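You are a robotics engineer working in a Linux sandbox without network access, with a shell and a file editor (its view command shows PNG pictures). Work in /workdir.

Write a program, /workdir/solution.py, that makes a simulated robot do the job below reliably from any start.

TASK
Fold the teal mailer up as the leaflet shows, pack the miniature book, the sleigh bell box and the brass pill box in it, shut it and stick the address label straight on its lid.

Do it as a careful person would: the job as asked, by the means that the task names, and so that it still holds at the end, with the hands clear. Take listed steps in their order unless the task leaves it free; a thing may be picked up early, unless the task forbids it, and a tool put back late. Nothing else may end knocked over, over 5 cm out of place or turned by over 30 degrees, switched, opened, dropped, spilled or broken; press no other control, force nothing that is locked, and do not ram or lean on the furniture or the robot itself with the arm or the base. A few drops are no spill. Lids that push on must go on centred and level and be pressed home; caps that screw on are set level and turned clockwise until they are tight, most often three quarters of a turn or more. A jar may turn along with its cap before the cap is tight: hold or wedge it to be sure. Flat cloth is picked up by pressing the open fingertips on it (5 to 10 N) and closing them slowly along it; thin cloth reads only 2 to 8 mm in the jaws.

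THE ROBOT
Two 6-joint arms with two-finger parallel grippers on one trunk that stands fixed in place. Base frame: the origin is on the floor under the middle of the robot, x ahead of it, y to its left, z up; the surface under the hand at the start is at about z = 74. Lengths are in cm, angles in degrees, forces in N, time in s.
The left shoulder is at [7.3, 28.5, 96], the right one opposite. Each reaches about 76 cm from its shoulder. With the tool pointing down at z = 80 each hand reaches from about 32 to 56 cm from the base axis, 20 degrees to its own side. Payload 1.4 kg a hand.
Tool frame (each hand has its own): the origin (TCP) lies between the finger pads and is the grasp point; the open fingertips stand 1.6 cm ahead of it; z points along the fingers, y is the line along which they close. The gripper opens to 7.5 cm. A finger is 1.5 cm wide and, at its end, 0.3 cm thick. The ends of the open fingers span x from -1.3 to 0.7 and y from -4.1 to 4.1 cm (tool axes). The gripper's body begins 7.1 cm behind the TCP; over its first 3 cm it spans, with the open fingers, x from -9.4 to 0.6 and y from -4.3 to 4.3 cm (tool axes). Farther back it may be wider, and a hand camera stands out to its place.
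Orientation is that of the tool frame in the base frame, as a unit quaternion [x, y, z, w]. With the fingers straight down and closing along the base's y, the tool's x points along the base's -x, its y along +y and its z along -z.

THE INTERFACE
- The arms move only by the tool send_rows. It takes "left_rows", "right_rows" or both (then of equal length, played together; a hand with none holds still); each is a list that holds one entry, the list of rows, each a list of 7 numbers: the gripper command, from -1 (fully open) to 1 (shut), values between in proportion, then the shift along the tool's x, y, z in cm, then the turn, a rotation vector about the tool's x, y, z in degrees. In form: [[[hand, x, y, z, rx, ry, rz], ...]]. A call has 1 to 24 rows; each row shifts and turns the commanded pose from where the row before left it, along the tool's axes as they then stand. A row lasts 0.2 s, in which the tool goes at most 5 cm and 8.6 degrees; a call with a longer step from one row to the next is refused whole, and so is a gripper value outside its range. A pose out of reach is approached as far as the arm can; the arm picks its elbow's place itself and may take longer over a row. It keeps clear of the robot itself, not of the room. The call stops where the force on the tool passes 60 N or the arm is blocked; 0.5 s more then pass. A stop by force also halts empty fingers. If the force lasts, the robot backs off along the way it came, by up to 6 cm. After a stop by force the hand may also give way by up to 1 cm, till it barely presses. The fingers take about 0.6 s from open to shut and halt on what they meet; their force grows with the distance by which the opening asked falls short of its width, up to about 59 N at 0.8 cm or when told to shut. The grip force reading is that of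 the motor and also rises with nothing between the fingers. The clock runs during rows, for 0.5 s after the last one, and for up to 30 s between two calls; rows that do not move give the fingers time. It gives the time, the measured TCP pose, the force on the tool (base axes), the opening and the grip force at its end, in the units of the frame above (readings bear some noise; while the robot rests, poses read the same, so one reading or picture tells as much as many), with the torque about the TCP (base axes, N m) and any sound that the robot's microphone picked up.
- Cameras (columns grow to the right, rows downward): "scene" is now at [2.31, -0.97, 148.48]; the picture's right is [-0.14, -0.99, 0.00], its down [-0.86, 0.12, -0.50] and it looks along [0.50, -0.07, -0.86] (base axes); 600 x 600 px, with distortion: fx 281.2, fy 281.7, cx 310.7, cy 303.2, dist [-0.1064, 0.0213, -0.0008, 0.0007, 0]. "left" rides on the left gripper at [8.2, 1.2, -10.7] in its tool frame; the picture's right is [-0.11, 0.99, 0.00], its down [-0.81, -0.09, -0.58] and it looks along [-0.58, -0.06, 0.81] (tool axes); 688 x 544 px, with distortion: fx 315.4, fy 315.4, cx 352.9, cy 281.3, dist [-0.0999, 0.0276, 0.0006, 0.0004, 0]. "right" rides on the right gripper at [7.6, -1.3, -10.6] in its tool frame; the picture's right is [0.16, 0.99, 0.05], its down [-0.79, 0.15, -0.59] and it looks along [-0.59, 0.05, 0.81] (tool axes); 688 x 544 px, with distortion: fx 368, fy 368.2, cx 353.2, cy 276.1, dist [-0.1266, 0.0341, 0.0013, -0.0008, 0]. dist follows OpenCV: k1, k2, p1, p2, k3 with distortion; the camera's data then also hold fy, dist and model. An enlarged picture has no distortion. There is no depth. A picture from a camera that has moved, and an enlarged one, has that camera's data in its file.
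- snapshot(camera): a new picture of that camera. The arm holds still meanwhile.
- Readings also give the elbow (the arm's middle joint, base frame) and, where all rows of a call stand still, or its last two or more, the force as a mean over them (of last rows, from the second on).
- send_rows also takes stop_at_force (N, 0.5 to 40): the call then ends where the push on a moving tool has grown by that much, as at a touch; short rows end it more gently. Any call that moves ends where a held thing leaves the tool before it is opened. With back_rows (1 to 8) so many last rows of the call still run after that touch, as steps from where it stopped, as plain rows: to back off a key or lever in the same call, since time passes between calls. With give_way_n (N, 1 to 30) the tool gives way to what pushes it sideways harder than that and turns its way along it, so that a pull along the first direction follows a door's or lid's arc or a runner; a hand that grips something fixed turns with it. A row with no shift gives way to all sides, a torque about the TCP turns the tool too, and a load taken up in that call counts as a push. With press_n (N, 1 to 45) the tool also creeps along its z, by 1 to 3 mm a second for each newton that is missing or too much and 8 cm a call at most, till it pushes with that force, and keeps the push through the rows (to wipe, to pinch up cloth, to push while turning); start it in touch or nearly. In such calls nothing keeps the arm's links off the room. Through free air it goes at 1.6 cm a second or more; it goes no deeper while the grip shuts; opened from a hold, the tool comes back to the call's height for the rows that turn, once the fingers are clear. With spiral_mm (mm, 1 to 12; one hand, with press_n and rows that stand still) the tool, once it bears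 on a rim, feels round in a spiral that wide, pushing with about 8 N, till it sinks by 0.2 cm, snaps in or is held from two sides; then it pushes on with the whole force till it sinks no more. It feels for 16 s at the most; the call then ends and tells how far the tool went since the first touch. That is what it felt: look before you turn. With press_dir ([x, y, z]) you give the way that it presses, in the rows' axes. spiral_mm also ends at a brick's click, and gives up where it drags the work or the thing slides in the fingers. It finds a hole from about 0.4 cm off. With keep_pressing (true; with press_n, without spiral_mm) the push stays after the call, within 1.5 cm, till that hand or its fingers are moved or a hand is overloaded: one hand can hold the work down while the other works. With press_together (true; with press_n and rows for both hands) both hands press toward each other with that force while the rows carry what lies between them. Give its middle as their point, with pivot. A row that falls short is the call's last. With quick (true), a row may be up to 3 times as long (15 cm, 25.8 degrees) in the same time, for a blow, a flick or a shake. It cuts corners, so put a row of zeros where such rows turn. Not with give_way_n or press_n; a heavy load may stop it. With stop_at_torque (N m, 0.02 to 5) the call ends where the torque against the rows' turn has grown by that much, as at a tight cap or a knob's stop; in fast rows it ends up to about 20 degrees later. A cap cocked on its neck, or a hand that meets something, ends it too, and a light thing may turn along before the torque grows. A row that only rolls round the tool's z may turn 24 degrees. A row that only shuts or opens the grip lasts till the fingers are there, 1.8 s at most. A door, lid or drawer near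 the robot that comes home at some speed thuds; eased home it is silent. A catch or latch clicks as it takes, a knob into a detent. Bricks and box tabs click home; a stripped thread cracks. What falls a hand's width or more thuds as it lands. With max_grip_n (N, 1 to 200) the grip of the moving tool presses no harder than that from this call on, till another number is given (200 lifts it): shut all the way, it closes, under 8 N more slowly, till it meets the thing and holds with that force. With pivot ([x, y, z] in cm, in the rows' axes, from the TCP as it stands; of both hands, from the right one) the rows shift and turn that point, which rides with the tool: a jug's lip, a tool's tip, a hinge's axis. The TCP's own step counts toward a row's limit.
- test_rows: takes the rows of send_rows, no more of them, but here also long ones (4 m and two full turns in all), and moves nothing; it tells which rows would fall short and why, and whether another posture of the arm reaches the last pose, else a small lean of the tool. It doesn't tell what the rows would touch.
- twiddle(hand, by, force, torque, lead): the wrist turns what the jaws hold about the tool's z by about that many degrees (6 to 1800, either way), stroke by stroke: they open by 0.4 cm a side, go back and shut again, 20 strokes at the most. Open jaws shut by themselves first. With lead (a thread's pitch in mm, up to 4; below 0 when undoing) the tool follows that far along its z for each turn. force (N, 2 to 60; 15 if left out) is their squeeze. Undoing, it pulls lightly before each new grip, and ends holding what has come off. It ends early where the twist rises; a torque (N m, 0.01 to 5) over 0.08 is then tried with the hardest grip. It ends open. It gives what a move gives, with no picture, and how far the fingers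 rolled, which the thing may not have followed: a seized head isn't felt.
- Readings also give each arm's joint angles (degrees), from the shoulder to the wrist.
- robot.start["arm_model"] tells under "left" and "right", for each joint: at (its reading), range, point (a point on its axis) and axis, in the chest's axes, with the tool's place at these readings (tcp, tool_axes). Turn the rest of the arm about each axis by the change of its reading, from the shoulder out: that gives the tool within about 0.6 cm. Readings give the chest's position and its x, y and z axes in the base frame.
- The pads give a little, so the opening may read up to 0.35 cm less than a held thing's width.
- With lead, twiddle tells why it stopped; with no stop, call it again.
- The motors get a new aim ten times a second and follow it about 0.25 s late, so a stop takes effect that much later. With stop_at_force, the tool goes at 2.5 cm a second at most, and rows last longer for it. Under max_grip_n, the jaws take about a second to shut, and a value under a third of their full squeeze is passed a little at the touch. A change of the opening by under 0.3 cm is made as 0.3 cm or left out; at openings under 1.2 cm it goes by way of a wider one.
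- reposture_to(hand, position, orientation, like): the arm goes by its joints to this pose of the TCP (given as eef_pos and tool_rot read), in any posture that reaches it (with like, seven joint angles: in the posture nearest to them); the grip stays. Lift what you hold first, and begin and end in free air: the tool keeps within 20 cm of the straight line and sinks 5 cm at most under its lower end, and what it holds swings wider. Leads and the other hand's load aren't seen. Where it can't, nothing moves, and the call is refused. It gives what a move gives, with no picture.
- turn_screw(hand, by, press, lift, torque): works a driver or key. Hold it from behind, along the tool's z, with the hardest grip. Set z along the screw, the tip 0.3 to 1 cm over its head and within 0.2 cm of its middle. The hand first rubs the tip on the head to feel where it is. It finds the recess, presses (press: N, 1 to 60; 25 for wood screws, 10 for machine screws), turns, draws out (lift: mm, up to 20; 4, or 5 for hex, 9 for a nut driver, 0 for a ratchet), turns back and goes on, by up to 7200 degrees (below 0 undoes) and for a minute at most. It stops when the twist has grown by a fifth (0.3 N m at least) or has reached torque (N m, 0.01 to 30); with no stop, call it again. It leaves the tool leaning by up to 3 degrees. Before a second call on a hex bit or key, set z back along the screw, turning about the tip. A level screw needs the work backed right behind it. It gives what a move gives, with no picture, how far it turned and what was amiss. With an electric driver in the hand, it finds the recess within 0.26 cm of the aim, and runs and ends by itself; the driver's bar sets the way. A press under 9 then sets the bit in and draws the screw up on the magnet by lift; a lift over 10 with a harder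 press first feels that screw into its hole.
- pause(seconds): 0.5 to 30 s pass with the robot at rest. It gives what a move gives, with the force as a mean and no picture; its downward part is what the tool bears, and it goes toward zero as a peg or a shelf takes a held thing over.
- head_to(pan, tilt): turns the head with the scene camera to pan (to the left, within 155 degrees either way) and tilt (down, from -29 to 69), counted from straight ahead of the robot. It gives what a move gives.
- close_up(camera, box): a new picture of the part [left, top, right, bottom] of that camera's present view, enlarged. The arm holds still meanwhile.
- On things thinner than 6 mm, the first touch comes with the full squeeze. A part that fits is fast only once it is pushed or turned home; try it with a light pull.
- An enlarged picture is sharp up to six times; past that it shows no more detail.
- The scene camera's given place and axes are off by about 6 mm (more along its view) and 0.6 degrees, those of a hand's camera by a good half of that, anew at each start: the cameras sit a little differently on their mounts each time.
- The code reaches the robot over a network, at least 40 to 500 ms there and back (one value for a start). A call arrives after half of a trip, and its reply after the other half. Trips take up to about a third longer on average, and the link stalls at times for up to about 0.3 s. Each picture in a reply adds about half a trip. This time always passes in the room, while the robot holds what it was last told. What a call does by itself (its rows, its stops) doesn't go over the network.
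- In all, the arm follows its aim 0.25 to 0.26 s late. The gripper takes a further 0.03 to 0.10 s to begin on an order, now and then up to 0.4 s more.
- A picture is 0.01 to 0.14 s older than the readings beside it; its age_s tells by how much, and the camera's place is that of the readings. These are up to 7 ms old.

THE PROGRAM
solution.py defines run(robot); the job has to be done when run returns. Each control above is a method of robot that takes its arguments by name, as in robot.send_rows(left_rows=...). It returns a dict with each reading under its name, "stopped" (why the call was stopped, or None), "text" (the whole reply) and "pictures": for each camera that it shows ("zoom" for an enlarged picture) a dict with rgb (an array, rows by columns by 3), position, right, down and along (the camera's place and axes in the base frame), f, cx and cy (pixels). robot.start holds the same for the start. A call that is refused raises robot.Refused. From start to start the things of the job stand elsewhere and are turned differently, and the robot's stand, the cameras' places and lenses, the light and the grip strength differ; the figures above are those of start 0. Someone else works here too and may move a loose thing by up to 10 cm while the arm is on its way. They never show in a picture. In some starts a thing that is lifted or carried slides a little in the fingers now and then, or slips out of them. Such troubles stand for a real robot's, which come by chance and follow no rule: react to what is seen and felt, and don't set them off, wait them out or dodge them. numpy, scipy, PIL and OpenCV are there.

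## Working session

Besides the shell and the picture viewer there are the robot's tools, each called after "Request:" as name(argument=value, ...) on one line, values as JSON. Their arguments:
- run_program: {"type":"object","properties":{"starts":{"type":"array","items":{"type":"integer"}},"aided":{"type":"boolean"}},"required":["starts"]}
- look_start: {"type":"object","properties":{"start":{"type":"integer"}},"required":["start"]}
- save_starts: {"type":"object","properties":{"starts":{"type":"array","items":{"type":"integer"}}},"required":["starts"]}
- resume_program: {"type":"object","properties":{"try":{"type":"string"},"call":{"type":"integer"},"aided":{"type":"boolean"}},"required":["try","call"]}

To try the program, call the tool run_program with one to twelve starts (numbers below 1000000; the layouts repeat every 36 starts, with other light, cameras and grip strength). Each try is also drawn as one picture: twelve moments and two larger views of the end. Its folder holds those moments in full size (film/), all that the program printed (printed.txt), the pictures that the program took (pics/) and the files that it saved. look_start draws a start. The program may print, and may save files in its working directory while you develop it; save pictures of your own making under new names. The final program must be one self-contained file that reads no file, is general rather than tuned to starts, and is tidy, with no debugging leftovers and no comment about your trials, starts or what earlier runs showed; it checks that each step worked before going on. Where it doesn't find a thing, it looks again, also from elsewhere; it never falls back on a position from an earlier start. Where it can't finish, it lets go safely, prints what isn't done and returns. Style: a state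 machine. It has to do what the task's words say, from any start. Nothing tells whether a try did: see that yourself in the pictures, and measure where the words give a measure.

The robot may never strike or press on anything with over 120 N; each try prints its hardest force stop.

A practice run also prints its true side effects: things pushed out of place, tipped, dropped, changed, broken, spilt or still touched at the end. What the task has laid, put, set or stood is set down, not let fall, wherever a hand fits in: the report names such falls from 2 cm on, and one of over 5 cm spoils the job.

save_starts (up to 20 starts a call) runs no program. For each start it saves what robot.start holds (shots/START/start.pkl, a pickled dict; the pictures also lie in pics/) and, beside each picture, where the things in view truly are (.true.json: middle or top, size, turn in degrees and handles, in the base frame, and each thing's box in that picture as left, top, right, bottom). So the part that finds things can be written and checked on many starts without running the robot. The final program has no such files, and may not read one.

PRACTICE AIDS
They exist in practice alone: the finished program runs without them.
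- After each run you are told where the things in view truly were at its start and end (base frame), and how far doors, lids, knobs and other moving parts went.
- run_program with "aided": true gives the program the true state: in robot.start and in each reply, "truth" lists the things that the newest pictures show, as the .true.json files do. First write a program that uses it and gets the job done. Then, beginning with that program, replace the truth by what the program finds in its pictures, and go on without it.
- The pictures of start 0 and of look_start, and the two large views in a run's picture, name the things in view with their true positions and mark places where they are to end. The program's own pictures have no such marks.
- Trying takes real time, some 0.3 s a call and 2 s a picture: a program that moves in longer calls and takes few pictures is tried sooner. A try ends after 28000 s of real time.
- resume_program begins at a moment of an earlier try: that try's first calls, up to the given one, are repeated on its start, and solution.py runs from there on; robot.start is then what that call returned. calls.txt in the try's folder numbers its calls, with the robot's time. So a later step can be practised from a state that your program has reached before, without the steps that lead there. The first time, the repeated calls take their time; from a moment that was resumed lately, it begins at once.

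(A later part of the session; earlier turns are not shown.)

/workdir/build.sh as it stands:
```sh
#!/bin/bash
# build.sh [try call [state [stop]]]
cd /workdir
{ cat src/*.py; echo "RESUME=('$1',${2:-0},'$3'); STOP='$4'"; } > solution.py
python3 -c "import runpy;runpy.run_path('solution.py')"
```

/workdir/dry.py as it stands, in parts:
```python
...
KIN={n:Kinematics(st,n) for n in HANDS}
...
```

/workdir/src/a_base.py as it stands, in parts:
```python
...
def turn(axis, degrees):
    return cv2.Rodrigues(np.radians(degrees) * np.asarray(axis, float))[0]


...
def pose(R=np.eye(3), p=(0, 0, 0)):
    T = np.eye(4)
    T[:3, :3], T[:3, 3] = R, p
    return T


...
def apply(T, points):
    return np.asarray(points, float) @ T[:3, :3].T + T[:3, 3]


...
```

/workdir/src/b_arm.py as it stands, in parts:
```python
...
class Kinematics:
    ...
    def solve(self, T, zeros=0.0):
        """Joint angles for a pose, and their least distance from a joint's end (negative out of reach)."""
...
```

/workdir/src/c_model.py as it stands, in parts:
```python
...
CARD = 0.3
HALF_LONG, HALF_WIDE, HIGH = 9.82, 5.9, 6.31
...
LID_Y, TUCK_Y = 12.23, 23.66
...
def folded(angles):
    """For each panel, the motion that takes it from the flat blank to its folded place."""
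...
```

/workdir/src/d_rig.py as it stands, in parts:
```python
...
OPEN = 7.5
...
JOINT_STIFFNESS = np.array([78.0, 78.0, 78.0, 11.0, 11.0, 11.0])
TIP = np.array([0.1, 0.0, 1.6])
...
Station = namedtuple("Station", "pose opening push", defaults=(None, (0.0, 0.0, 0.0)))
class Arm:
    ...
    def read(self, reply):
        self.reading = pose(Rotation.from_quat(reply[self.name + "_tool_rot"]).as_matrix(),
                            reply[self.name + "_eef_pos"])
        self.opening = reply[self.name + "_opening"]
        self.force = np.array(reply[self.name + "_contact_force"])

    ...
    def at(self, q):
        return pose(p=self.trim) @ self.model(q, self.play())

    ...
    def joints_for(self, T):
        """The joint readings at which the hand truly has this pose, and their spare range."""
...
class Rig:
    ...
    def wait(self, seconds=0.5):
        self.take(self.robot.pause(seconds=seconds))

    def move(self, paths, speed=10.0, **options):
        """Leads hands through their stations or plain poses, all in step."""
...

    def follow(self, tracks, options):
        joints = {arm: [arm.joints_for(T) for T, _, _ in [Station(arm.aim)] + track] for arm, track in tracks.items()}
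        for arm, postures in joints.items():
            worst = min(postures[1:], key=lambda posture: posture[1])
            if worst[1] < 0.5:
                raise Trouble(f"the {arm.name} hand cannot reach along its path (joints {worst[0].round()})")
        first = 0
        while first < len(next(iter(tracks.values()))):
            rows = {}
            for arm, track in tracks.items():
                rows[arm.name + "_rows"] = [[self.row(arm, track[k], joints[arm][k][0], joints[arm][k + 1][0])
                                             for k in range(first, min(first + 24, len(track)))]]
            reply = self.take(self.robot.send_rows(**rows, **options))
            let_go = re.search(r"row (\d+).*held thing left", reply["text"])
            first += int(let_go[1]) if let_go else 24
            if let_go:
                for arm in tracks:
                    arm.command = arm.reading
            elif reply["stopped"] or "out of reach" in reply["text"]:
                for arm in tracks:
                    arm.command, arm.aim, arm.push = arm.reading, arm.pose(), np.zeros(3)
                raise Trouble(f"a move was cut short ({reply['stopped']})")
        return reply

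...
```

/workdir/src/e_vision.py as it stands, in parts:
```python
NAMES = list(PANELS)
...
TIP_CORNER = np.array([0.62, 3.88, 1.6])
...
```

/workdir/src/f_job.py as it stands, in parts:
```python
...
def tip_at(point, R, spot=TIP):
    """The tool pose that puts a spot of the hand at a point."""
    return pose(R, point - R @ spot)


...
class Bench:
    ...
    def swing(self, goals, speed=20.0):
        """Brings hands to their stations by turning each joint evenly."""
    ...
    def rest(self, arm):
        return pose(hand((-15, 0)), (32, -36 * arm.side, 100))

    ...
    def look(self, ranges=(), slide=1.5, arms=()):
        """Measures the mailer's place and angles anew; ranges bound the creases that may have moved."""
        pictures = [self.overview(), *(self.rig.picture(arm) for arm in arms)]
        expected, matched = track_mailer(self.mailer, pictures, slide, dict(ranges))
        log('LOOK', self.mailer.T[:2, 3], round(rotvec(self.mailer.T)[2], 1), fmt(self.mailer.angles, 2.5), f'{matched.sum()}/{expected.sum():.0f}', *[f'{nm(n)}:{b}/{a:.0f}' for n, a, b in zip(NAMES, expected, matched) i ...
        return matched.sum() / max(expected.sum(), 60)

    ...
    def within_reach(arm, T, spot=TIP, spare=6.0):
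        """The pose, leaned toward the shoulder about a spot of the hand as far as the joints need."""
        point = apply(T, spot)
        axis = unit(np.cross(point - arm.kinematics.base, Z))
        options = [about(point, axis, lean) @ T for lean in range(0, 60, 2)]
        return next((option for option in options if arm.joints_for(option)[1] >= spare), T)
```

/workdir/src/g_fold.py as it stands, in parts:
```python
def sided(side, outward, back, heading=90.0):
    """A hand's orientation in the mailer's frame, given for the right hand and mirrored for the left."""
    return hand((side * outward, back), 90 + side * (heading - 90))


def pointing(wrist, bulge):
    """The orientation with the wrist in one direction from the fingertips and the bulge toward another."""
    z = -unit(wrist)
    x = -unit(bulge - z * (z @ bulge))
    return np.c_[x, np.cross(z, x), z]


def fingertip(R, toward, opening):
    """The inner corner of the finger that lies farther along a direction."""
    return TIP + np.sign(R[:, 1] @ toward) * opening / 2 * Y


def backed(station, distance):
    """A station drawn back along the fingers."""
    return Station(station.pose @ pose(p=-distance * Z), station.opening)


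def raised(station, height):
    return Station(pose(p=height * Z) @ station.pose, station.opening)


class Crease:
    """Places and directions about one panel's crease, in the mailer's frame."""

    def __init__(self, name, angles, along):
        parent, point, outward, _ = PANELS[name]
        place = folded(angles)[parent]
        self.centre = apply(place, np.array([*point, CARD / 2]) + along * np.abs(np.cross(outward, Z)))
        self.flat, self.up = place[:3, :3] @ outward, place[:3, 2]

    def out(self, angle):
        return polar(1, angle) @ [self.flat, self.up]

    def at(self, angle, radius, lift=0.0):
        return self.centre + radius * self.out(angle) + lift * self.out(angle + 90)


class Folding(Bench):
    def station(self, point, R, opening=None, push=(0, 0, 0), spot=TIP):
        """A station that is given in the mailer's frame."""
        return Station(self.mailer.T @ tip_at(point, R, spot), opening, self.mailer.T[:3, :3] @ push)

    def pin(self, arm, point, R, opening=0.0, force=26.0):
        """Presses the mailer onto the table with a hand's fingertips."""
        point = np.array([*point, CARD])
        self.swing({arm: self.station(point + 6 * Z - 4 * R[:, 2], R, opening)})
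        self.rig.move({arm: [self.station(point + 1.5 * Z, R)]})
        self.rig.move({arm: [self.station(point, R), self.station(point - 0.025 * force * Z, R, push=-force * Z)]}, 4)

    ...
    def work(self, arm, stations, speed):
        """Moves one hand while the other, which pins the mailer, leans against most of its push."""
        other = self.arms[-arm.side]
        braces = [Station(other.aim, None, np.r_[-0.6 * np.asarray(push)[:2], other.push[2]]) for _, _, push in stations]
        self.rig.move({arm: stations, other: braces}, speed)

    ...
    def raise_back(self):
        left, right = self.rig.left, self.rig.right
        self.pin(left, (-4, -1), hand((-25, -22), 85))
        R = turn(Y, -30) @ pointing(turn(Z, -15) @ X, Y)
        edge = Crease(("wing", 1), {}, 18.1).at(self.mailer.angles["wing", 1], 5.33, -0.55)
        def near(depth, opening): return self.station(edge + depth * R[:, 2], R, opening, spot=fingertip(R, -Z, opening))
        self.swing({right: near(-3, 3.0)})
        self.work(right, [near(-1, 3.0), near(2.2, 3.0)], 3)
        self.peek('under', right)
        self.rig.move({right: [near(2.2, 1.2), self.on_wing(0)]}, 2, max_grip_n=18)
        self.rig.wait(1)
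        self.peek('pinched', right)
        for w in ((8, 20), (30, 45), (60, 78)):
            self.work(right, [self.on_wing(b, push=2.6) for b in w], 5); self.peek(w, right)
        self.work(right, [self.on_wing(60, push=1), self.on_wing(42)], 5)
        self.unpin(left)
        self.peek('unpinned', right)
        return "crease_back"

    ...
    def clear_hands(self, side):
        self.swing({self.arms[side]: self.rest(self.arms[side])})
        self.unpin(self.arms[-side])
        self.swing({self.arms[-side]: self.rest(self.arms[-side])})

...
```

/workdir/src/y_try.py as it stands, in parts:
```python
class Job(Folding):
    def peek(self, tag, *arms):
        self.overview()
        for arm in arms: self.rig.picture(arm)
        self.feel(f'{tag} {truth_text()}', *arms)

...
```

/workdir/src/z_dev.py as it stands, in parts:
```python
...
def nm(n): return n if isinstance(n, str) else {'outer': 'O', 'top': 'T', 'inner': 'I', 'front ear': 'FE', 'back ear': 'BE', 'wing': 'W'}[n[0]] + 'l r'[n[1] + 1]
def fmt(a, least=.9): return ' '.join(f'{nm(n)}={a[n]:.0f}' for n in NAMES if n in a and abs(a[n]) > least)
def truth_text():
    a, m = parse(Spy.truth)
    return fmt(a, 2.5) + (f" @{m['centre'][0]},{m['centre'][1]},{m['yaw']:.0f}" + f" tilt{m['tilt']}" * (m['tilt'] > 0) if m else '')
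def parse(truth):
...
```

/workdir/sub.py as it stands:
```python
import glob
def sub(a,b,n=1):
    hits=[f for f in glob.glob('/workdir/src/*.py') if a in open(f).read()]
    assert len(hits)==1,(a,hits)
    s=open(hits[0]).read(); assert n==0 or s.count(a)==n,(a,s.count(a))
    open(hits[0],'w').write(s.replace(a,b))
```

```bash
cd /workdir && cat > src/i_lid.py <<'E'


class Closing(Folding):
    def pin_wall(self, s):
        """Holds the box down by the top of a side wall, clear of the lid's wing."""
        self.pin(self.arms[s], (9.5 * s, -1, HIGH + CARD), sided(s, 30, -22))

    def fold_wing(self, s=1):
        arm, wing = self.arms[s], ("wing", s)
        crease = Crease(wing, self.mailer.angles, 17.9)

        def facing(azimuth):
            return turn(Z, -s * azimuth) @ sided(s, 55, 0, 180)

        def gripping(angle, opening=0.0):
            return self.station(crease.at(angle, 2.6), facing(angle), opening)

        def on(angle, gap=0.0, force=0.0):
            return self.station(crease.at(angle, 4.4, -0.5 - gap), facing(np.interp(angle, (50, 160), (20, 70))), 0.0,
                                force * crease.out(angle + 90))

        self.pin_wall(-s)
        self.swing({arm: backed(gripping(5, 3.0), 7)})
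        self.work(arm, [gripping(5, 3.0)], 6)
        self.rig.move({arm: [gripping(5)] * 6}, max_grip_n=30)
        self.work(arm, [gripping(angle) for angle in range(15, 96, 10)], 5)
        self.peek('swung', arm)
        self.work(arm, [gripping(70), gripping(60, 2.5), gripping(60, 2.5), backed(gripping(60, 2.5), 6)], 6)
        self.work(arm, [backed(on(35, 1), 4), on(35, 1), on(50)], 8)
        self.work(arm, [on(angle, force=np.interp(angle, (60, 160), (0.5, 2.5))) for angle in np.linspace(65, 165, 7)], 4)
        self.peek('over', arm)
        self.rig.wait(3)
        self.work(arm, [on(angle) for angle in (140, 110, 80)] + [backed(on(70), 6)], 7)
        self.clear_hands(s)
        self.look({"lid": (-30, 30), wing: (20, 130)})
        return "wing_left" if s > 0 else "fold_tuck"

    def wing_left(self):
        return self.fold_wing(-1)

    def fold_tuck(self):
        arm = self.rig.right

        def gripping(lid, tuck, opening=0.0):
            place = folded({**self.mailer.angles, "lid": lid, "tuck": tuck})["tuck"]
            return self.station(apply(place, (3.0, TUCK_Y + 2.5, CARD / 2)),
                                place[:3, :3] @ pointing(turn(Z, -30) @ Y, -X), opening)

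        lid, tuck = self.mailer.angles["lid"], self.mailer.angles["tuck"] + 6
        self.pin_wall(-1)
        self.swing({arm: backed(gripping(lid, tuck, 4.0), 6)})
        self.work(arm, [gripping(lid, tuck, 4.0)], 6)
        self.rig.move({arm: [gripping(lid, tuck)] * 7}, max_grip_n=35)
        self.peek('gripped', arm)
        self.work(arm, [gripping(lid - 0.06 * angle, angle) for angle in np.linspace(tuck + 10, 115, 10)], 5)
        self.peek('bent', arm)
        self.rig.wait(2)
        self.work(arm, [gripping(lid - 3, 95), gripping(lid, 80), gripping(lid, 68), *[gripping(lid, 68, 3.0)] * 2, backed(gripping(lid, 68, 3.0), 7)], 6)
        self.swing({arm: self.rest(arm)})
        self.look({"lid": (-20, 40), "tuck": (20, 120)})
        return "close_lid"

    def close_lid(self):
        arm = self.rig.right

        def astride(lid, tuck, opening=None, lean=None, force=0.0):
            """One fingertip on the lid and, unless the opening is given, the other on the tuck flap."""
            places = folded({**self.mailer.angles, "lid": lid, "tuck": tuck})
            rear, front = apply(places["lid"], (3.0, TUCK_Y - 2.0, 0)), apply(places["tuck"], (3.0, TUCK_Y + 3.0, 0))
            slope = math.degrees(math.atan2(rear[2] - front[2], rear[1] - front[1]))
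            R = turn(X, slope if lean is None else lean) @ sided(1, 20, 0, 180)
            opening = opening or np.linalg.norm(rear - front) - 0.15
            return self.station(rear, R, opening, force * places["lid"][:3, 2], fingertip(R, Y, opening))

        lid, tuck = self.mailer.angles["lid"], self.mailer.angles["tuck"]
        self.swing({arm: raised(astride(lid - 6, tuck, OPEN, 5), 7)})
        self.work(arm, [raised(astride(lid - 2, tuck, OPEN, 5), 3), astride(lid - 2, tuck, OPEN, 5)], 5)
        self.peek('hooked', arm)
        self.work(arm, [astride(angle, tuck, OPEN, 5, 2) for angle in np.linspace(lid + 8, 46, 5)], 3)
        self.peek('pulled', arm)
        self.rig.move({arm: [astride(46, angle, force=1) for angle in np.linspace(tuck - 10, 112, 6)]}, 2, max_grip_n=20)
        self.peek('tucked', arm)
        self.work(arm, [astride(angle, 112, force=1.3) for angle in (52, 58, 64)] + [astride(70, 108, force=1.3)], 2)
        self.peek('entered', arm)
        self.work(arm, [astride(72, 100, 5.5, 25, 1.5), astride(80, 95, 5.5, 15, 2.5), astride(90, 90, 5.5, 10, 4), astride(93, 90, 5.5, 10, 8)], 2)
        self.peek('shut', arm)
        self.rig.wait(3)
        self.work(arm, [raised(astride(90, 90, 5.5, 10), 6)], 5)
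        self.clear_hands(1)
        self.mailer.angles.update({"lid": 90, "tuck": 90, ("wing", 1): 90, ("wing", -1): 90})
        self.look({"lid": (40, 94)})
        return "next"
E
python3 - <<'E'
from sub import sub
sub("class Job(Folding)","class Job(Closing)")
sub("point = np.array([*point, CARD])","point = np.array([*point, CARD][:3])")
E
./build.sh 038_start15 367 fold_wing next; B=front=89,back=89,FE=90,BE=90,O=90,T=90,I=90; python3 dry.py fold_wing 40 -7 -90 $B; python3 dry.py wing_left 40 -7 -90 $B,Wr=95; python3 dry.py fold_tuck 40 -7 -90 $B,W=95;  python3 dry.py 'pin_wall(-1),close_lid' 40 -7 -90 $B,W=95,tuck=67
```

```text
-- fold_wing
fold_wing:1239>work:932 chest=2.3(cmd Lcam)
time 46
-- wing_left
wing_left:1248>fold_wing:1239>work:932 chest=1.9(cmd Rcam)
wing_left:1248>fold_wing:1242>work:932 chest=2.3(cmd Rcam)
time 44
-- fold_tuck
[1264, 932, 372] the right hand cannot reach along its path (joints [  34.   62.  145. -132.    3.  -99.])
time 16
-- pin_wall(-1)
-- close_lid
close_lid:1288>work:932 card=0.1(Rcarr/tuck)
close_lid:1290 card=-0.8(Rcarr/tuck)
time 44
```

```bash
cd /workdir && python3 - <<'E'
from sub import sub
sub("sided(s, 30, -22))\n\n    def fold_wing","sided(s, 30, -14))\n\n    def fold_wing")
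sub("(3.0, TUCK_Y + 2.5, CARD / 2)","(0.0, TUCK_Y + 2.8, CARD / 2)")
sub("turn(Z, -30) @ Y, -X","turn(Z, -48) @ Y, -X")
E
./build.sh 038_start15 367 fold_wing next; B=front=89,back=89,FE=90,BE=90,O=90,T=90,I=90; python3 dry.py fold_wing 40 -7 -90 $B;  python3 dry.py fold_tuck 40 -7 -90 $B,W=95; python3 -c "
from dry import *
print(KIN['right'].range)"
```

```text
-- fold_wing
fold_wing:1231>pin_wall:1215>pin:890 card=-0.0(Lcarr/Wl)
fold_wing:1231>pin_wall:1215>pin:891 card=-0.3(Lcarr/Wl)
fold_wing:1232 card=-0.3(Lcarr/Wl)
fold_wing:1233>work:932 card=-0.3(Lcarr/Wl)
fold_wing:1234 card=-0.3(Lcarr/Wl)
fold_wing:1235>work:932 card=-0.3(Lcarr/Wl)
fold_wing:1237>work:932 card=-0.3(Lcarr/Wl)
fold_wing:1238>work:932 card=-0.3(Lcarr/Wl)
fold_wing:1239>work:932 card=-0.3(Lcarr/Wl)
fold_wing:1242>work:932 card=-0.3(Lcarr/Wl)
fold_wing:1243>clear_hands:1033 card=-0.3(Lcarr/Wl)
fold_wing:1243>clear_hands:1034>unpin:895 card=-0.3(Lcarr/Wl)
time 46
-- fold_tuck
[1264, 932, 372] the right hand cannot reach along its path (joints [  27.   59.  146. -127.  -21.  -98.])
time 16
[[-148.  173.]
 [ -88.  118.]
 [   2.  175.]
 [ -88.   88.]
 [ -88.   88.]
 [-118.  118.]]
```

```bash
cd /workdir && cat > t1.py <<'E'
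from dry import *
for x,y in ((40,-7),(40,0),(46,0),(46,-7)):
  M=pose(turn(Z,-90),(x,y,74))
  for skew,u0 in ((0,3),(30,3),(48,3),(60,5),(70,6),(80,6),(90,6)):
    o=[]
    for K in (6,30,60,80,100,115):
        P=folded({'back':90,'lid':-.06*K,'tuck':K})['tuck']
        T=M@tip_at(apply(P,(u0,TUCK_Y+2.8,.15)),P[:3,:3]@pointing(turn(Z,-skew)@Y,-X+Y*.5))
        q,sp=KIN['right'].solve(T); o.append(int(sp))
    print(x,y,skew,o,q.round())
E
python3 t1.py
```

```text
40 -7 0 [5, 42, 50, 35, -13, -42] [  49.   65.  129. -130.   46. -110.]
40 -7 30 [28, 51, 31, 18, -25, -46] [  35.   64.  145. -135.    3. -100.]
40 -7 48 [39, 46, 28, 16, -24, -44] [  22.   61.  148. -133.  -27.  -97.]
40 -7 60 [29, 32, 28, 15, -22, -41] [  10.   58.  147. -129.  -51.  -95.]
40 -7 70 [18, 19, 20, 18, -17, -36] [   3.   56.  143. -125.  -67.  -92.]
40 -7 80 [7, 7, 7, 7, -11, -32] [  -0.   54.  137. -120.  -80.  -89.]
40 -7 90 [-56, -45, -37, -33, -30, -29] [ -2.  62.  91. 117. -88.  72.]
40 0 0 [-15, 34, 45, 33, -4, -33] [  56.   67.  114. -122.   52. -115.]
40 0 30 [29, 59, 41, 26, -14, -35] [  45.   62.  136. -124.   14. -103.]
40 0 48 [46, 56, 34, 18, -16, -34] [  35.   59.  141. -123.  -14. -101.]
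40 0 60 [33, 40, 31, 14, -16, -32] [  24.   57.  143. -121.  -37.  -99.]
40 0 70 [22, 27, 32, 13, -12, -27] [  16.   54.  142. -116.  -54.  -99.]
40 0 80 [12, 15, 19, 12, -7, -18] [  12.   51.  138. -107.  -68. -100.]
40 0 90 [6, 6, 7, 5, 0, -1] [  10.   47.  133.  -90.  -80. -108.]
46 0 0 [-85, 28, 50, 40, 3, -22] [  49.   68.  106. -111.   46. -110.]
46 0 30 [15, 55, 47, 30, -5, -25] [  38.   62.  126. -113.    7. -101.]
46 0 48 [36, 53, 44, 24, -6, -23] [  29.   59.  130. -111.  -20.  -99.]
46 0 60 [32, 38, 42, 22, -5, -21] [  20.   57.  130. -109.  -41.  -98.]
46 0 70 [21, 25, 29, 21, -2, -16] [  14.   55.  128. -104.  -57.  -98.]
46 0 80 [11, 14, 17, 18, 3, -7] [ 10.  54. 123. -96. -70. -99.]
46 0 90 [5, 5, 6, 6, 6, 6] [   8.   52.  117.  -79.  -82. -108.]
46 -7 0 [-28, 38, 52, 41, -5, -30] [  42.   65.  120. -118.   39. -106.]
46 -7 30 [18, 48, 42, 26, -13, -33] [  28.   62.  135. -122.   -3.  -98.]
46 -7 48 [30, 44, 39, 22, -12, -30] [  18.   59.  136. -119.  -31.  -96.]
46 -7 60 [29, 31, 34, 23, -9, -27] [   8.   57.  134. -116.  -52.  -94.]
46 -7 70 [18, 19, 19, 20, -5, -23] [   2.   56.  129. -112.  -68.  -92.]
46 -7 80 [7, 7, 7, 7, 0, -19] [  -0.   56.  123. -108.  -80.  -90.]
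46 -7 90 [-71, -59, -50, -45, -43, -43] [ -2.  72.  67. 131. -88.  72.]
```

```bash
cd /workdir && python3 - <<'E'
from sub import sub
sub("(9.5 * s, -1, HIGH + CARD), sided(s, 30, -14))","(9.5 * s, -2, HIGH + CARD), sided(s, 30, -16))")
s=open('src/i_lid.py').read()
a=s.index("        self.work(arm, [gripping(lid - 0.06")
s=s[:a].replace("(0.0, TUCK_Y + 2.8","(3.0, TUCK_Y + 2.8").replace("turn(Z, -48)","turn(Z, -15)")+'''        self.work(arm, [gripping(lid - 0.13 * angle, angle) for angle in np.linspace(tuck + 10, 95, 9)], 5)
        self.peek('bent', arm)
        self.rig.wait(2)
        self.work(arm, [gripping(lid - 7, 75), gripping(lid, 55), *[gripping(lid, 55, 3.0)] * 2, backed(gripping(lid, 55, 3.0), 7)], 6)
        self.swing({arm: self.rest(arm)})
        self.look({"lid": (-20, 40), "tuck": (20, 120)})
        return "lower_lid"

    def lower_lid(self):
        arm, crease = self.rig.right, Crease("lid", self.mailer.angles, 3.0)

        def on(angle, force=0.0):
            return self.station(crease.at(angle, 9.6, -0.15), sided(1, 15, -5), 0.0, force * crease.out(angle + 90), TIP_CORNER * [1, 0, 1])

        start = self.mailer.angles["lid"] - 8
        self.swing({arm: raised(on(start), 9)})
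        self.work(arm, [on(start)], 6)
        for w in ((start + 12, 20), (32, 44), (56, 68)):
            self.work(arm, [on(angle, 2) for angle in w], 3)
            self.peek(w, arm)
        self.work(arm, [on(50), on(35), raised(on(30), 6)], 6)
        self.swing({arm: self.rest(arm)})
        self.look({"lid": (0, 70), "tuck": (20, 100)})
        return "close_lid"

    def close_lid(self):
        arm = self.rig.right

        def astride(lid, tuck, force=0.0):
            """One fingertip on the tuck flap, the other on the lid or over it."""
            places = folded({**self.mailer.angles, "lid": lid, "tuck": tuck})
            rear, front = apply(places["lid"], (3.0, TUCK_Y - 1.7, 0)), apply(places["tuck"], (3.0, TUCK_Y + 3.0, 0))
            slope = math.degrees(math.atan2(rear[2] - front[2], rear[1] - front[1]))
            R, opening = turn(X, max(slope, 0)) @ sided(1, 15, 0, 180), np.linalg.norm(rear - front) - 0.15
            return self.station(front, R, opening, force * places["lid"][:3, 2], fingertip(R, -Y, opening))

        def pressing(lid, lean, force):
            R = turn(X, lean) @ sided(1, 15, 0, 180)
            point = apply(folded({**self.mailer.angles, "lid": lid})["lid"], (3.0, TUCK_Y - 1.7, 0))
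            return self.station(point, R, 5.0, -force * Z, fingertip(R, Y, 5.0))

        lid, tuck = self.mailer.angles["lid"], self.mailer.angles["tuck"]
        self.swing({arm: raised(astride(lid, tuck), 6)})
        self.work(arm, [raised(astride(lid, tuck), 1)], 5)
        self.work(arm, [astride(lid, tuck), astride(55, tuck + 5, 1)], 3)
        self.peek('on', arm)
        self.rig.move({arm: [astride(55, angle, 0.7) for angle in np.linspace(tuck + 12, 112, 6)]}, 2, max_grip_n=20)
        self.peek('tucked', arm)
        self.work(arm, [astride(62, 112, 1.3), astride(70, 108, 1.5)], 2)
        self.peek('entered', arm)
        self.work(arm, [pressing(73, 42, 1.5), pressing(78, 25, 2), pressing(90, 10, 4), pressing(93, 10, 8)], 2)
        self.peek('shut', arm)
        self.rig.wait(3)
        self.work(arm, [raised(pressing(90, 10, 0), 6)], 5)
        self.clear_hands(1)
        self.mailer.angles.update({"lid": 90, "tuck": 90, ("wing", 1): 90, ("wing", -1): 90})
        self.look({"lid": (40, 94)})
        return "next"
'''
open('src/i_lid.py','w').write(s)
sub("    return fmt(a, 2.5) +","    return fmt({k: v for k, v in a.items() if abs(v - 90) > 6 or k in ('lid', 'tuck') or k[0] == 'wing'}, 2.5) +")
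sub("fmt(self.mailer.angles, 2.5)","fmt({k: self.mailer.angles[k] for k in ranges}, -1)")
sub(""", *[f'{nm(n)}:{b}/{a:.0f}' for n, a, b in zip(NAMES, expected, matched) if a > 5 and b < .6 * a]""",""", *[f'{nm(n)}:{b}/{a:.0f}' for n, a, b in zip(NAMES, expected, matched) if n in ranges and b < .6 * a]""")
E
./build.sh 038_start15 367 fold_wing next; B=front=89,back=89,FE=90,BE=90,O=90,T=90,I=90; python3 dry.py fold_wing 40 -7 -90 $B;  python3 dry.py fold_tuck 40 -7 -90 $B,W=95;  python3 dry.py 'pin_wall(-1),lower_lid' 40 -7 -90 $B,W=95,tuck=52; python3 dry.py 'pin_wall(-1),close_lid' 40 -7 -90 $B,W=95,tuck=52,lid=42
```

```text
-- fold_wing
time 46
-- fold_tuck
fold_tuck:1260 joint=2.7(cmd r[ 26  34  50  85 -12 -64])
fold_tuck:1261>work:932 joint=6.1(r[ 26  34  53  82 -11 -64])
time 29
-- pin_wall(-1)
-- lower_lid
[1279] the right hand cannot reach its station (joints [ 19.  58.  14.  99. -13.  20.])
time 9
-- pin_wall(-1)
-- close_lid
close_lid:1312>work:932 card=0.3(Rcarr/tuck)
close_lid:1314>work:932 card=-1.0(Rcarr/tuck)
close_lid:1317>work:932 card=-0.9(Rcarr/tuck)
time 40
```

Request:
resume_program(try="038_start15", call=367, aided=true)

```text
start 15: the program ran to its end; ended at 840 s after 45 calls; force stops 0; side effects: order box left roll is still touched; picture: runs/039_start15/film.png
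truly, at the start (base frame, cm): teal mailer middle [42.3, 0.6, 74.4], turned -102.0 degrees; miniature book middle [30.2, -32.8, 75.7], turned 15.0 degrees; teal mailer inside top [42.7, 0.6, 74.5], turned -102.0 degrees; sleigh bell box middle [31.5, -45.4, 75.8], turned -6.0 degrees; brass pill box middle [34.5, -39.5, 75.7], turned -63.0 degrees; address label middle [44.6, 35.9, 81.7], turned -89.0 degrees; order tray middle [32.0, -39.6, 74.9], turned -169.0 degrees; teal mailer right inner wall middle [38.1, -18.8, 74.4], turned to 0.0 degrees (shut 90.0, open 0.0); label feeder middle [48.3, 35.9, 78.0], turned -89.0 degrees; teal mailer right wall top middle [38.8, -15.5, 74.4], turned to 0.0 degrees (shut 90.0, open 0.0); teal mailer right front ear middle [31.0, -9.3, 74.4], turned to -0.0 degrees (shut 90.0, open 0.0); teal mailer right outer wall middle [39.6, -12.1, 74.4], turned to -0.0 degrees (shut 90.0, open 0.0); teal mailer left inner wall middle [46.5, 20.1, 74.4], turned to 0.0 degrees (shut 90.0, open 0.0); teal mailer right back ear middle [48.5, -13.1, 74.4], turned to 0.0 degrees (shut 90.0, open 0.0); teal mailer left front ear middle [36.2, 14.4, 74.4], turned to -0.0 degrees (shut 90.0, open 0.0); mailing carton left flap middle [62.1, 33.3, 83.6], turned to 7.0 degrees (shut -90.0, open 60.0)
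truly, at the end (base frame, cm): teal mailer middle [40.4, -7.1, 74.4], turned -91.0 degrees; miniature book middle [30.2, -32.8, 75.7], turned 15.0 degrees; teal mailer inside top [40.8, -7.1, 74.6], turned -91.0 degrees; sleigh bell box middle [31.5, -45.4, 75.8], turned -6.0 degrees; brass pill box middle [34.5, -39.5, 75.7], turned -63.0 degrees; address label middle [44.6, 35.9, 81.7], turned -89.0 degrees; teal mailer left wall top middle [40.5, 2.4, 80.7], turned to 93.5 degrees (shut 90.0, open 0.0); teal mailer left front ear middle [37.2, 2.5, 77.4], turned to 89.6 degrees (shut 90.0, open 0.0); teal mailer left outer wall middle [40.5, 2.7, 77.6], turned to 90.1 degrees (shut 90.0, open 0.0); teal mailer left inner wall middle [40.5, 2.0, 77.6], turned to 85.9 degrees (shut 90.0, open 0.0); teal mailer left lid wing middle [44.4, 1.4, 86.6], turned to 94.7 degrees (shut 90.0, open 0.0); teal mailer front wall middle [34.5, -7.0, 77.5], turned to 89.5 degrees (shut 90.0, open 0.0); teal mailer lid middle [46.6, -7.2, 86.4], turned to -1.4 degrees (shut 90.0, open 0.0); teal mailer back wall middle [46.3, -7.2, 77.6], turned to 89.3 degrees (shut 90.0, open 0.0); teal mailer tuck flap middle [46.9, -7.2, 95.0], turned to -0.9 degrees (shut 90.0, open 0.0); teal mailer right wall top middle [40.3, -16.6, 80.7], turned to 93.8 degrees (shut 90.0, open 0.0)
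truly, parts that move: teal mailer right inner wall turns from 90 (shut) to 0 (open) degrees: 0 at the start, 0 to 100.3 on the way, 85.6 at the end; teal mailer right wall top turns from 90 (shut) to 0 (open) degrees: 0 at the start, 0 to 94.8 on the way, 93.8 at the end; teal mailer right front ear turns from 90 (shut) to 0 (open) degrees: -0 at the start, -0 to 90.1 on the way, 89.8 at the end; teal mailer right outer wall turns from 90 (shut) to 0 (open) degrees: -0 at the start, -0 to 90.4 on the way, 89.6 at the end; teal mailer left inner wall turns from 90 (shut) to 0 (open) degrees: 0 at the start, 0 to 110.8 on the way, 85.9 at the end; teal mailer right back ear turns from 90 (shut) to 0 (open) degrees: 0 at the start, 0 to 90.7 on the way, 89.9 at the end; teal mailer left front ear turns from 90 (shut) to 0 (open) degrees: -0 at the start, -0 to 90.1 on the way, 89.6 at the end; mailing carton left flap turns from -90 (shut) to 60 (open) degrees: 7 at the start, 7 to 7 on the way, 7 at the end
```

```bash
cd /workdir && ./lg 40 230
```

```text
10:45:12
runs/039_start15
[367] STATE fold_wing cpu 0.5
[376] swung Wr=93 @40.1,-7.2,-91 tilt1 | [ 8.6   3.4  12.08] [-0.3 -0.9  0.5] 0.24 [ 4.3 46.8]
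[381] over lid=-4 Wr=166 @40.2,-7.2,-91 | [ 4.37  4.92 12.71] [ 0.  -0.1  1.1] 0.0 [-16.4  45. ]
[387] LOOK [39.84 -7.21] -90.4 lid=-1 Wr=98 358/482 lid:2/8 | true Wr=97 @40.3,-7.4,-91
[388] STATE wing_left cpu 1.22
[397] swung Wl=94 Wr=97 @40.3,-7.3,-91 | [-8.41  3.29 11.93] [-0.4  0.1  0.6] 0.24 [-3.7 46.4]
[402] over lid=-5 Wl=162 Wr=97 @40.4,-7.3,-91 | [-4.46  5.08 12.71] [0.1 0.6 0.5] 0.0 [16.  44.9]
[408] LOOK [39.93 -6.91] -90.3 lid=-0 Wl=95 365/517 lid:8/31 | true Wr=97 @40.4,-7.1,-91
[409] STATE fold_tuck cpu 1.93
[412] Traceback (most recent call last):
  File "solution.py", line 1398, in run
    state = getattr(job, state)()
  File "solution.py", line 1260, in fold_tuck
    self.swing({arm: backed(gripping(lid, tuck, 4.0), 6)})
  File "solution.py", line 754, in swing
    raise Trouble(f"the {arm.name} hand cannot reach its station (joints {end.round()})")
<run_path>.Trouble: the right hand cannot reach its station (joints [ 25.  38.  42.  91. -11. -66.])
```

```bash
cd /workdir && python3 - <<'E'
from sub import sub
sub("start, (end, spare) = arm.joints_for(arm.aim)[0], arm.joints_for(T)","start, (end, spare) = arm.joints_for(arm.aim)[0], arm.joints_for(self.within_reach(arm, T))")
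sub("self.swing({arm: (self.within_reach(arm, goal), OPEN)})","self.swing({arm: (goal, OPEN)})")
sub("""self.mailer.angles["lid"], self.mailer.angles["tuck"] + 6""","""self.mailer.angles["lid"], self.mailer.angles["tuck"] + 10""")
sub("sided(1, 15, -5), 0.0, force * crease.out(angle + 90), TIP_CORNER","sided(1, 15, -8), 0.0, force * crease.out(angle + 90), TIP_CORNER")
E
./build.sh 039_start15 409 fold_tuck next; B=front=89,back=89,FE=90,BE=90,O=90,T=90,I=90; python3 dry.py fold_tuck 40 -7 -90 $B,W=95,lid=-2,tuck=-2;  python3 dry.py 'pin_wall(-1),lower_lid' 40 -7 -90 $B,W=95,tuck=52,lid=-3
```

```text
-- fold_tuck
fold_tuck:1260 joint=6.2(cmd r[ 25  32  53  82 -12 -65])
time 29
-- pin_wall(-1)
-- lower_lid
lower_lid:1279 joint=7.6(cmd r[ 19  44  40  80 -12  20])
lower_lid:1282>work:932 card=0.1(Rcarr/tuck)
lower_lid:1282>work:932 card=-1.0(Rcarr/tuck)
lower_lid:1282>work:932 card=-1.2(Rbody/tuck)
lower_lid:1284>work:932 card=-1.0(Rcarr/tuck)
time 26
```

Request:
resume_program(try="039_start15", call=409, aided=true)

```text
start 15: the program ran to its end; ended at 930 s after 52 calls; force stops 0; side effects: none; picture: runs/040_start15/film.png
truly, at the start (base frame, cm): teal mailer middle [42.3, 0.6, 74.4], turned -102.0 degrees; miniature book middle [30.2, -32.8, 75.7], turned 15.0 degrees; teal mailer inside top [42.7, 0.6, 74.5], turned -102.0 degrees; sleigh bell box middle [31.5, -45.4, 75.8], turned -6.0 degrees; brass pill box middle [34.5, -39.5, 75.7], turned -63.0 degrees; address label middle [44.6, 35.9, 81.7], turned -89.0 degrees; order tray middle [32.0, -39.6, 74.9], turned -169.0 degrees; teal mailer right inner wall middle [38.1, -18.8, 74.4], turned to 0.0 degrees (shut 90.0, open 0.0); label feeder middle [48.3, 35.9,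 78.0], turned -89.0 degrees; teal mailer right wall top middle [38.8, -15.5, 74.4], turned to 0.0 degrees (shut 90.0, open 0.0); teal mailer right front ear middle [31.0, -9.3, 74.4], turned to -0.0 degrees (shut 90.0, open 0.0); teal mailer right outer wall middle [39.6, -12.1, 74.4], turned to -0.0 degrees (shut 90.0, open 0.0); teal mailer left inner wall middle [46.5, 20.1, 74.4], turned to 0.0 degrees (shut 90.0, open 0.0); teal mailer right back ear middle [48.5, -13.1, 74.4], turned to 0.0 degrees (shut 90.0, open 0.0); teal mailer left front ear middle [36.2, 14.4, 74.4], turned to -0.0 degrees (shut 90.0, open 0.0); mailing carton left flap middle [62.1, 33.3, 83.6], turned to 7.0 degrees (shut -90.0, open 60.0)
truly, at the end (base frame, cm): teal mailer middle [36.0, -7.8, 74.4], turned -115.0 degrees; miniature book middle [30.2, -32.8, 75.7], turned 15.0 degrees; teal mailer inside top [36.3, -7.9, 74.5], turned -115.0 degrees; sleigh bell box middle [31.5, -45.4, 75.8], turned -6.0 degrees; brass pill box middle [34.5, -39.5, 75.7], turned -63.0 degrees; address label middle [44.6, 35.9, 81.7], turned -89.0 degrees; teal mailer right lid wing middle [35.5, -17.6, 86.5], turned to 78.0 degrees (shut 90.0, open 0.0); order tray middle [32.0, -39.6, 74.9], turned -169.0 degrees; label feeder middle [48.3, 35.9, 78.0], turned -89.0 degrees; teal mailer right wall top middle [32.0, -16.4, 80.7], turned to 93.7 degrees (shut 90.0, open 0.0); teal mailer tuck flap middle [39.1, -9.2, 93.4], turned to 62.6 degrees (shut 90.0, open 0.0); teal mailer right back ear middle [35.0, -17.8, 77.4], turned to 89.5 degrees (shut 90.0, open 0.0); teal mailer right outer wall middle [31.9, -16.7, 77.6], turned to 89.6 degrees (shut 90.0, open 0.0); teal mailer right inner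 wall middle [32.2, -16.1, 77.6], turned to 85.6 degrees (shut 90.0, open 0.0); teal mailer lid middle [41.4, -10.2, 86.4], turned to 0.9 degrees (shut 90.0, open 0.0); teal mailer right front ear middle [29.0, -15.0, 77.4], turned to 89.5 degrees (shut 90.0, open 0.0)
truly, parts that move: teal mailer right inner wall turns from 90 (shut) to 0 (open) degrees: 0 at the start, 0 to 85.6 on the way, 85.6 at the end; teal mailer right wall top turns from 90 (shut) to 0 (open) degrees: 0 at the start, 0 to 94.2 on the way, 93.7 at the end; teal mailer right front ear turns from 90 (shut) to 0 (open) degrees: -0 at the start, -0 to 89.5 on the way, 89.5 at the end; teal mailer right outer wall turns from 90 (shut) to 0 (open) degrees: -0 at the start, -0 to 90.4 on the way, 89.6 at the end; teal mailer left inner wall turns from 90 (shut) to 0 (open) degrees: 0 at the start, 0 to 85.9 on the way, 85.9 at the end; teal mailer right back ear turns from 90 (shut) to 0 (open) degrees: 0 at the start, 0 to 90.7 on the way, 89.5 at the end; teal mailer left front ear turns from 90 (shut) to 0 (open) degrees: -0 at the start, -0 to 90 on the way, 89.5 at the end; mailing carton left flap turns from -90 (shut) to 60 (open) degrees: 7 at the start, 7 to 7 on the way, 7 at the end
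```

```bash
cd /workdir && ./lg 40 230
```

```text
10:50:52
runs/040_start15
[409] STATE fold_tuck cpu 0.5
[417] gripped tuck=7 Wl=95 Wr=97 @40.4,-7.1,-90 | [ 2.83  5.52 20.05] [ 0.3 -0.   1.7] 0.22 [-14.6   8.5]
[420] bent lid=-6 tuck=90 Wl=95 Wr=97 @40.5,-7.1,-90 | [ 2.83  6.07 18.05] [ 0.5 -0.3 -0.3] 0.24 [-15.3  54.6]
[424] LOOK [40.11 -6.94] -89.5 lid=3 tuck=48 450/590 | true tuck=51 Wl=95 @40.5,-7.1,-90
[425] STATE lower_lid cpu 1.11
[430] (np.float64(7.3804513532725675), 20) lid=13 tuck=50 Wl=95 Wr=97 @40.5,-7.1,-90 | [ 3.06  4.11 15.46] [ 0.  -2.5  0.4] 0.0 [-14.5   8.5]
[433] (32, 44) lid=17 tuck=50 Wl=94 Wr=97 @38.2,-7.7,-103 | [ 3.24  1.16 13.59] [-0.6 -2.8 -0.3] 0.0 [-14.    9.6]
[436] (56, 68) lid=21 tuck=50 Wl=94 Wr=97 @36.5,-7.8,-112 | [ 3.25 -0.22 11.05] [-1.4 -3.2 -2.6] 0.0 [-14.1  12. ]
[439] LOOK [38.19 -6.84] -96.6 lid=33 tuck=97 33/399 lid:0/2 tuck:2/40 | true lid=8 tuck=50 Wl=94 Wr=97 @35.9,-7.8,-115
[440] STATE close_lid cpu 1.66
[445] on lid=9 tuck=128 Wl=94 Wr=96 @35.9,-7.8,-115 | [ 2.77 -0.06 16.23] [ -4.6   2.1 -14.8] 3.37 [-14.2  38.2]
[448] tucked lid=10 tuck=134 Wl=94 Wr=96 @35.9,-7.8,-115 | [ 2.6  -0.21 16.04] [ -3.7   2.2 -13. ] 3.11 [-14.3  43.1]
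[451] entered lid=7 Wl=94 Wr=96 @36.0,-7.8,-114 | [ 3.59 -4.36  8.03] [ 0.1 -2.8  0.1] 3.15 [-14.   43.1]
[454] shut Wl=94 @36.0,-7.8,-114 | [ 3.53 -6.31  5.32] [ 0.1 -1.5 -3.7] 4.93 [-14.    9.4]
[460] LOOK [36.91 -7.71] -104.6 lid=86 41/425 lid:0/42 | true tuck=63 Wr=78 @36.0,-7.8,-115
[461] END next
```

```bash
cd /workdir && python3 - <<'E'
from sub import sub
sub("""Crease("lid", self.mailer.angles, 3.0)""","""Crease("lid", self.mailer.angles, -6.0)""")
sub("sided(1, 15, -8), 0.0, force * crease.out(angle + 90), TIP_CORNER","sided(1, 28, -8), 0.0, force * crease.out(angle + 90), TIP_CORNER")
sub("(3.0, TUCK_Y - 1.7, 0)","(0.0, TUCK_Y - 1.7, 0)",2)
sub("(3.0, TUCK_Y + 3.0, 0)","(0.0, TUCK_Y + 3.0, 0)")
sub("[on(angle, 2) for angle in w]","[on(angle, 2.5) for angle in w]")
E
./build.sh 040_start15 425 lower_lid next; B=front=89,back=89,FE=90,BE=90,O=90,T=90,I=90; python3 dry.py 'pin_wall(-1),lower_lid' 40 -7 -90 $B,W=95,tuck=52,lid=-3;  python3 dry.py 'pin_wall(-1),close_lid' 40 -7 -90 $B,W=95,tuck=52,lid=42
```

```text
-- pin_wall(-1)
-- lower_lid
lower_lid:1282>work:932 card=-0.5(Rcarr/tuck)
lower_lid:1282>work:932 card=-1.0(Rbody/tuck)
lower_lid:1282>work:932 card=-1.3(Rbody/tuck)
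lower_lid:1284>work:932 card=-1.2(Rbody/tuck)
time 27
-- pin_wall(-1)
-- close_lid
close_lid:1312>work:932 card=0.3(Rcarr/tuck)
close_lid:1314>work:932 card=-1.0(Rcarr/tuck)
close_lid:1317>work:932 card=-0.9(Rcarr/tuck)
time 40
```

Request:
resume_program(try="040_start15", call=425, aided=true)

```text
start 15: the program ran to its end; ended at 935 s after 36 calls; force stops 0; side effects: none; picture: runs/041_start15/film.png
truly, at the start (base frame, cm): teal mailer middle [42.3, 0.6, 74.4], turned -102.0 degrees; miniature book middle [30.2, -32.8, 75.7], turned 15.0 degrees; teal mailer inside top [42.7, 0.6, 74.5], turned -102.0 degrees; sleigh bell box middle [31.5, -45.4, 75.8], turned -6.0 degrees; brass pill box middle [34.5, -39.5, 75.7], turned -63.0 degrees; address label middle [44.6, 35.9, 81.7], turned -89.0 degrees; order tray middle [32.0, -39.6, 74.9], turned -169.0 degrees; teal mailer right inner wall middle [38.1, -18.8, 74.4], turned to 0.0 degrees (shut 90.0, open 0.0); label feeder middle [48.3, 35.9, 78.0], turned -89.0 degrees; teal mailer right wall top middle [38.8, -15.5, 74.4], turned to 0.0 degrees (shut 90.0, open 0.0); teal mailer right front ear middle [31.0, -9.3, 74.4], turned to -0.0 degrees (shut 90.0, open 0.0); teal mailer right outer wall middle [39.6, -12.1, 74.4], turned to -0.0 degrees (shut 90.0, open 0.0); teal mailer left inner wall middle [46.5, 20.1, 74.4], turned to 0.0 degrees (shut 90.0, open 0.0); teal mailer right back ear middle [48.5, -13.1, 74.4], turned to 0.0 degrees (shut 90.0, open 0.0); teal mailer left front ear middle [36.2, 14.4, 74.4], turned to -0.0 degrees (shut 90.0, open 0.0); mailing carton left flap middle [62.1, 33.3, 83.6], turned to 7.0 degrees (shut -90.0, open 60.0)
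truly, at the end (base frame, cm): teal mailer middle [40.8, -7.2, 74.4], turned -89.0 degrees; miniature book middle [30.2, -32.8, 75.7], turned 15.0 degrees; teal mailer inside top [41.2, -7.2, 74.5], turned -89.0 degrees; sleigh bell box middle [31.5, -45.4, 75.8], turned -6.0 degrees; brass pill box middle [34.5, -39.5, 75.7], turned -63.0 degrees; address label middle [44.6, 35.9, 81.7], turned -89.0 degrees; order tray middle [32.0, -39.6, 74.9], turned -169.0 degrees; label feeder middle [48.3, 35.9, 78.0], turned -89.0 degrees; teal mailer right lid wing middle [40.7, -15.6, 82.1], turned to 96.7 degrees (shut 90.0, open 0.0); teal mailer right wall top middle [41.0, -16.7, 80.7], turned to 93.7 degrees (shut 90.0, open 0.0); teal mailer right outer wall middle [41.0, -17.0, 77.6], turned to 89.6 degrees (shut 90.0, open 0.0); teal mailer right inner wall middle [41.0, -16.3, 77.6], turned to 85.6 degrees (shut 90.0, open 0.0); teal mailer tuck flap middle [34.4, -7.3, 86.9], turned to 41.7 degrees (shut 90.0, open 0.0); teal mailer right back ear middle [44.2, -16.6, 77.4], turned to 89.5 degrees (shut 90.0, open 0.0); teal mailer lid middle [41.9, -7.1, 84.0], turned to 54.1 degrees (shut 90.0, open 0.0); mailing carton left flap middle [63.9, 32.8, 83.6], turned to 7.0 degrees (shut -90.0, open 60.0)
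truly, parts that move: teal mailer right inner wall turns from 90 (shut) to 0 (open) degrees: 0 at the start, 0 to 85.6 on the way, 85.6 at the end; teal mailer right wall top turns from 90 (shut) to 0 (open) degrees: 0 at the start, 0 to 93.8 on the way, 93.7 at the end; teal mailer right front ear turns from 90 (shut) to 0 (open) degrees: -0 at the start, -0 to 89.5 on the way, 89.5 at the end; teal mailer right outer wall turns from 90 (shut) to 0 (open) degrees: -0 at the start, -0 to 89.6 on the way, 89.6 at the end; teal mailer left inner wall turns from 90 (shut) to 0 (open) degrees: 0 at the start, 0 to 85.9 on the way, 85.9 at the end; teal mailer right back ear turns from 90 (shut) to 0 (open) degrees: 0 at the start, 0 to 89.9 on the way, 89.5 at the end; teal mailer left front ear turns from 90 (shut) to 0 (open) degrees: -0 at the start, -0 to 90 on the way, 90 at the end; mailing carton left flap turns from -90 (shut) to 60 (open) degrees: 7 at the start, 7 to 7 on the way, 7 at the end
```

```bash
cd /workdir && ./lg 40 230
```

```text
10:54:26
runs/041_start15
[425] STATE lower_lid cpu 0.38
[430] (np.float64(7.3804513532725675), 20) lid=15 tuck=50 Wl=95 Wr=97 @40.5,-7.1,-90 | [-5.99  3.96 15.21] [ 0.4 -3.   0.9] 0.0 [-26.3   8. ]
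[433] (32, 44) lid=40 tuck=50 Wl=95 Wr=97 @40.5,-7.1,-90 | [-5.93  0.51 13.33] [ 0.3 -2.3 -0.2] 0.0 [-26.2   8. ]
[436] (56, 68) lid=66 tuck=50 Wl=95 Wr=97 @40.5,-7.1,-90 | [-5.85 -1.89 10.14] [ 0.1 -1.6 -0.8] 0.0 [-26.1   8.1]
[439] LOOK [40.09 -6.94] -89.5 lid=34 tuck=48 351/479 lid:0/3 | true lid=35 tuck=50 Wl=95 Wr=97 @40.5,-7.1,-90
[440] STATE close_lid cpu 0.91
[445] on lid=59 tuck=51 Wl=95 Wr=97 @40.5,-7.1,-90 | [-0.1  -5.09 11.62] [ 0.2  0.2 -0.9] 4.27 [-14.9   1.1]
[448] tucked lid=67 tuck=84 Wl=95 Wr=97 @40.7,-7.1,-89 | [ 0.02 -4.72  9.62] [0.4 2.1 0.3] 2.89 [-15.   36.3]
[451] entered lid=80 tuck=77 Wl=95 Wr=97 @40.8,-7.1,-89 | [ 0.16 -5.51  6.93] [ 0.3  2.  -0.5] 3.13 [-15.1  44.2]
[454] shut lid=87 tuck=34 Wl=95 Wr=97 @40.8,-7.1,-89 | [ 0.02 -6.84  6.14] [ -1.6   1.9 -15. ] 5.0 [-14.2  10.1]
[460] LOOK [40.37 -7.08] -88.4 lid=55 293/399 | true lid=54 tuck=42 Wr=97 @40.8,-7.2,-89
[461] END next
```

```bash
cd /workdir && python3 - <<'E'
from sub import sub
s=open('src/i_lid.py').read()
a=s.index("    def close_lid(")
s=s[:a]+'''    def close_lid(self):
        arm = self.rig.right

        def astride(lid, tuck, force=0.0):
            """One fingertip on the tuck flap, the other just over the lid."""
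            places = folded({**self.mailer.angles, "lid": lid, "tuck": tuck})
            rear, front = apply(places["lid"], (-4.5, TUCK_Y - 2.2, -0.3)), apply(places["tuck"], (-4.5, TUCK_Y + 4.0, 0))
            slope = math.degrees(math.atan2(rear[2] - front[2], rear[1] - front[1]))
            R, opening = turn(X, max(slope, 0)) @ sided(1, 28, 0, 180), np.linalg.norm(rear - front)
            return self.station(front, R, opening, force * places["tuck"][:3, :3] @ (0, 0.15, 1), fingertip(R, -Y, opening))

        def pressing(lid, lean, force):
            R = turn(X, lean) @ sided(1, 28, 0, 180)
            point = apply(folded({**self.mailer.angles, "lid": lid})["lid"], (-4.5, TUCK_Y - 2.2, 0))
            return self.station(point, R, 6.5, -force * Z, fingertip(R, Y, 6.5))

        lid, tuck = self.mailer.angles["lid"], self.mailer.angles["tuck"]
        self.swing({arm: raised(astride(lid, tuck), 5)})
        self.work(arm, [raised(astride(lid, tuck), 1)], 5)
        self.work(arm, [astride(lid, tuck), astride(52, tuck + 5, 1.3)], 3)
        self.peek('on', arm)
        self.work(arm, [astride(53, angle, np.interp(angle - tuck, (0, 45), (1.3, 4))) for angle in np.linspace(tuck + 12, 112, 6)], 2)
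        self.peek('tucked', arm)
        extra = self.rig.settle(arm)
        self.peek(extra, arm)
        self.work(arm, [pushed(astride(*state), extra) for state in ((61, 112, 4), (69, 109, 4))], 2)
        self.peek('entered', arm)
        self.work(arm, [pressing(71, 42, 1.5), pressing(73, 25, 2), pressing(80, 12, 3), pressing(90, 8, 4), pressing(93, 8, 8)], 2)
        self.peek('shut', arm)
        self.rig.wait(3)
        self.work(arm, [raised(pressing(90, 8, 0), 6)], 5)
        self.clear_hands(1)
        self.mailer.angles.update({"lid": 90, "tuck": 90, ("wing", 1): 90, ("wing", -1): 90})
        self.look({"lid": (40, 94)})
        return "next"
'''
open('src/i_lid.py','w').write(s)
sub('''class Crease:''','''def pushed(station, extra):
    return station._replace(push=station.push + extra)


class Crease:''')
sub('''    def follow(self, tracks''','''    def settle(self, arm, within=0.15, most=4.0):
        """Pushes harder or softer until the fingertips are where they are meant to be; returns the force added."""
        station, extra = Station(arm.aim, arm.grip, arm.push), np.zeros(3)
        give = arm.give(arm.joints_for(arm.aim)[0])
        softness = 100 * np.radians(give).T @ (JOINT_STIFFNESS[:, None] * np.radians(give))
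        for _ in range(4):
            short = apply(station.pose, TIP) - apply(arm.pose(), TIP)
            if np.linalg.norm(short) < within:
                break
            extra = np.clip(extra + np.linalg.solve(softness, short), -most, most)
            self.move({arm: [pushed(station, extra)] * 2})
        return extra

    def follow(self, tracks''')
E
./build.sh 041_start15 440 close_lid next; B=front=89,back=89,FE=90,BE=90,O=90,T=90,I=90;  python3 dry.py 'pin_wall(-1),close_lid' 40 -7 -90 $B,W=95,tuck=52,lid=42 | grep -v /tuck
```

```text
-- pin_wall(-1)
-- close_lid
close_lid:1327>work:949 chest=2.2(cmd Lcam)
time 41
```

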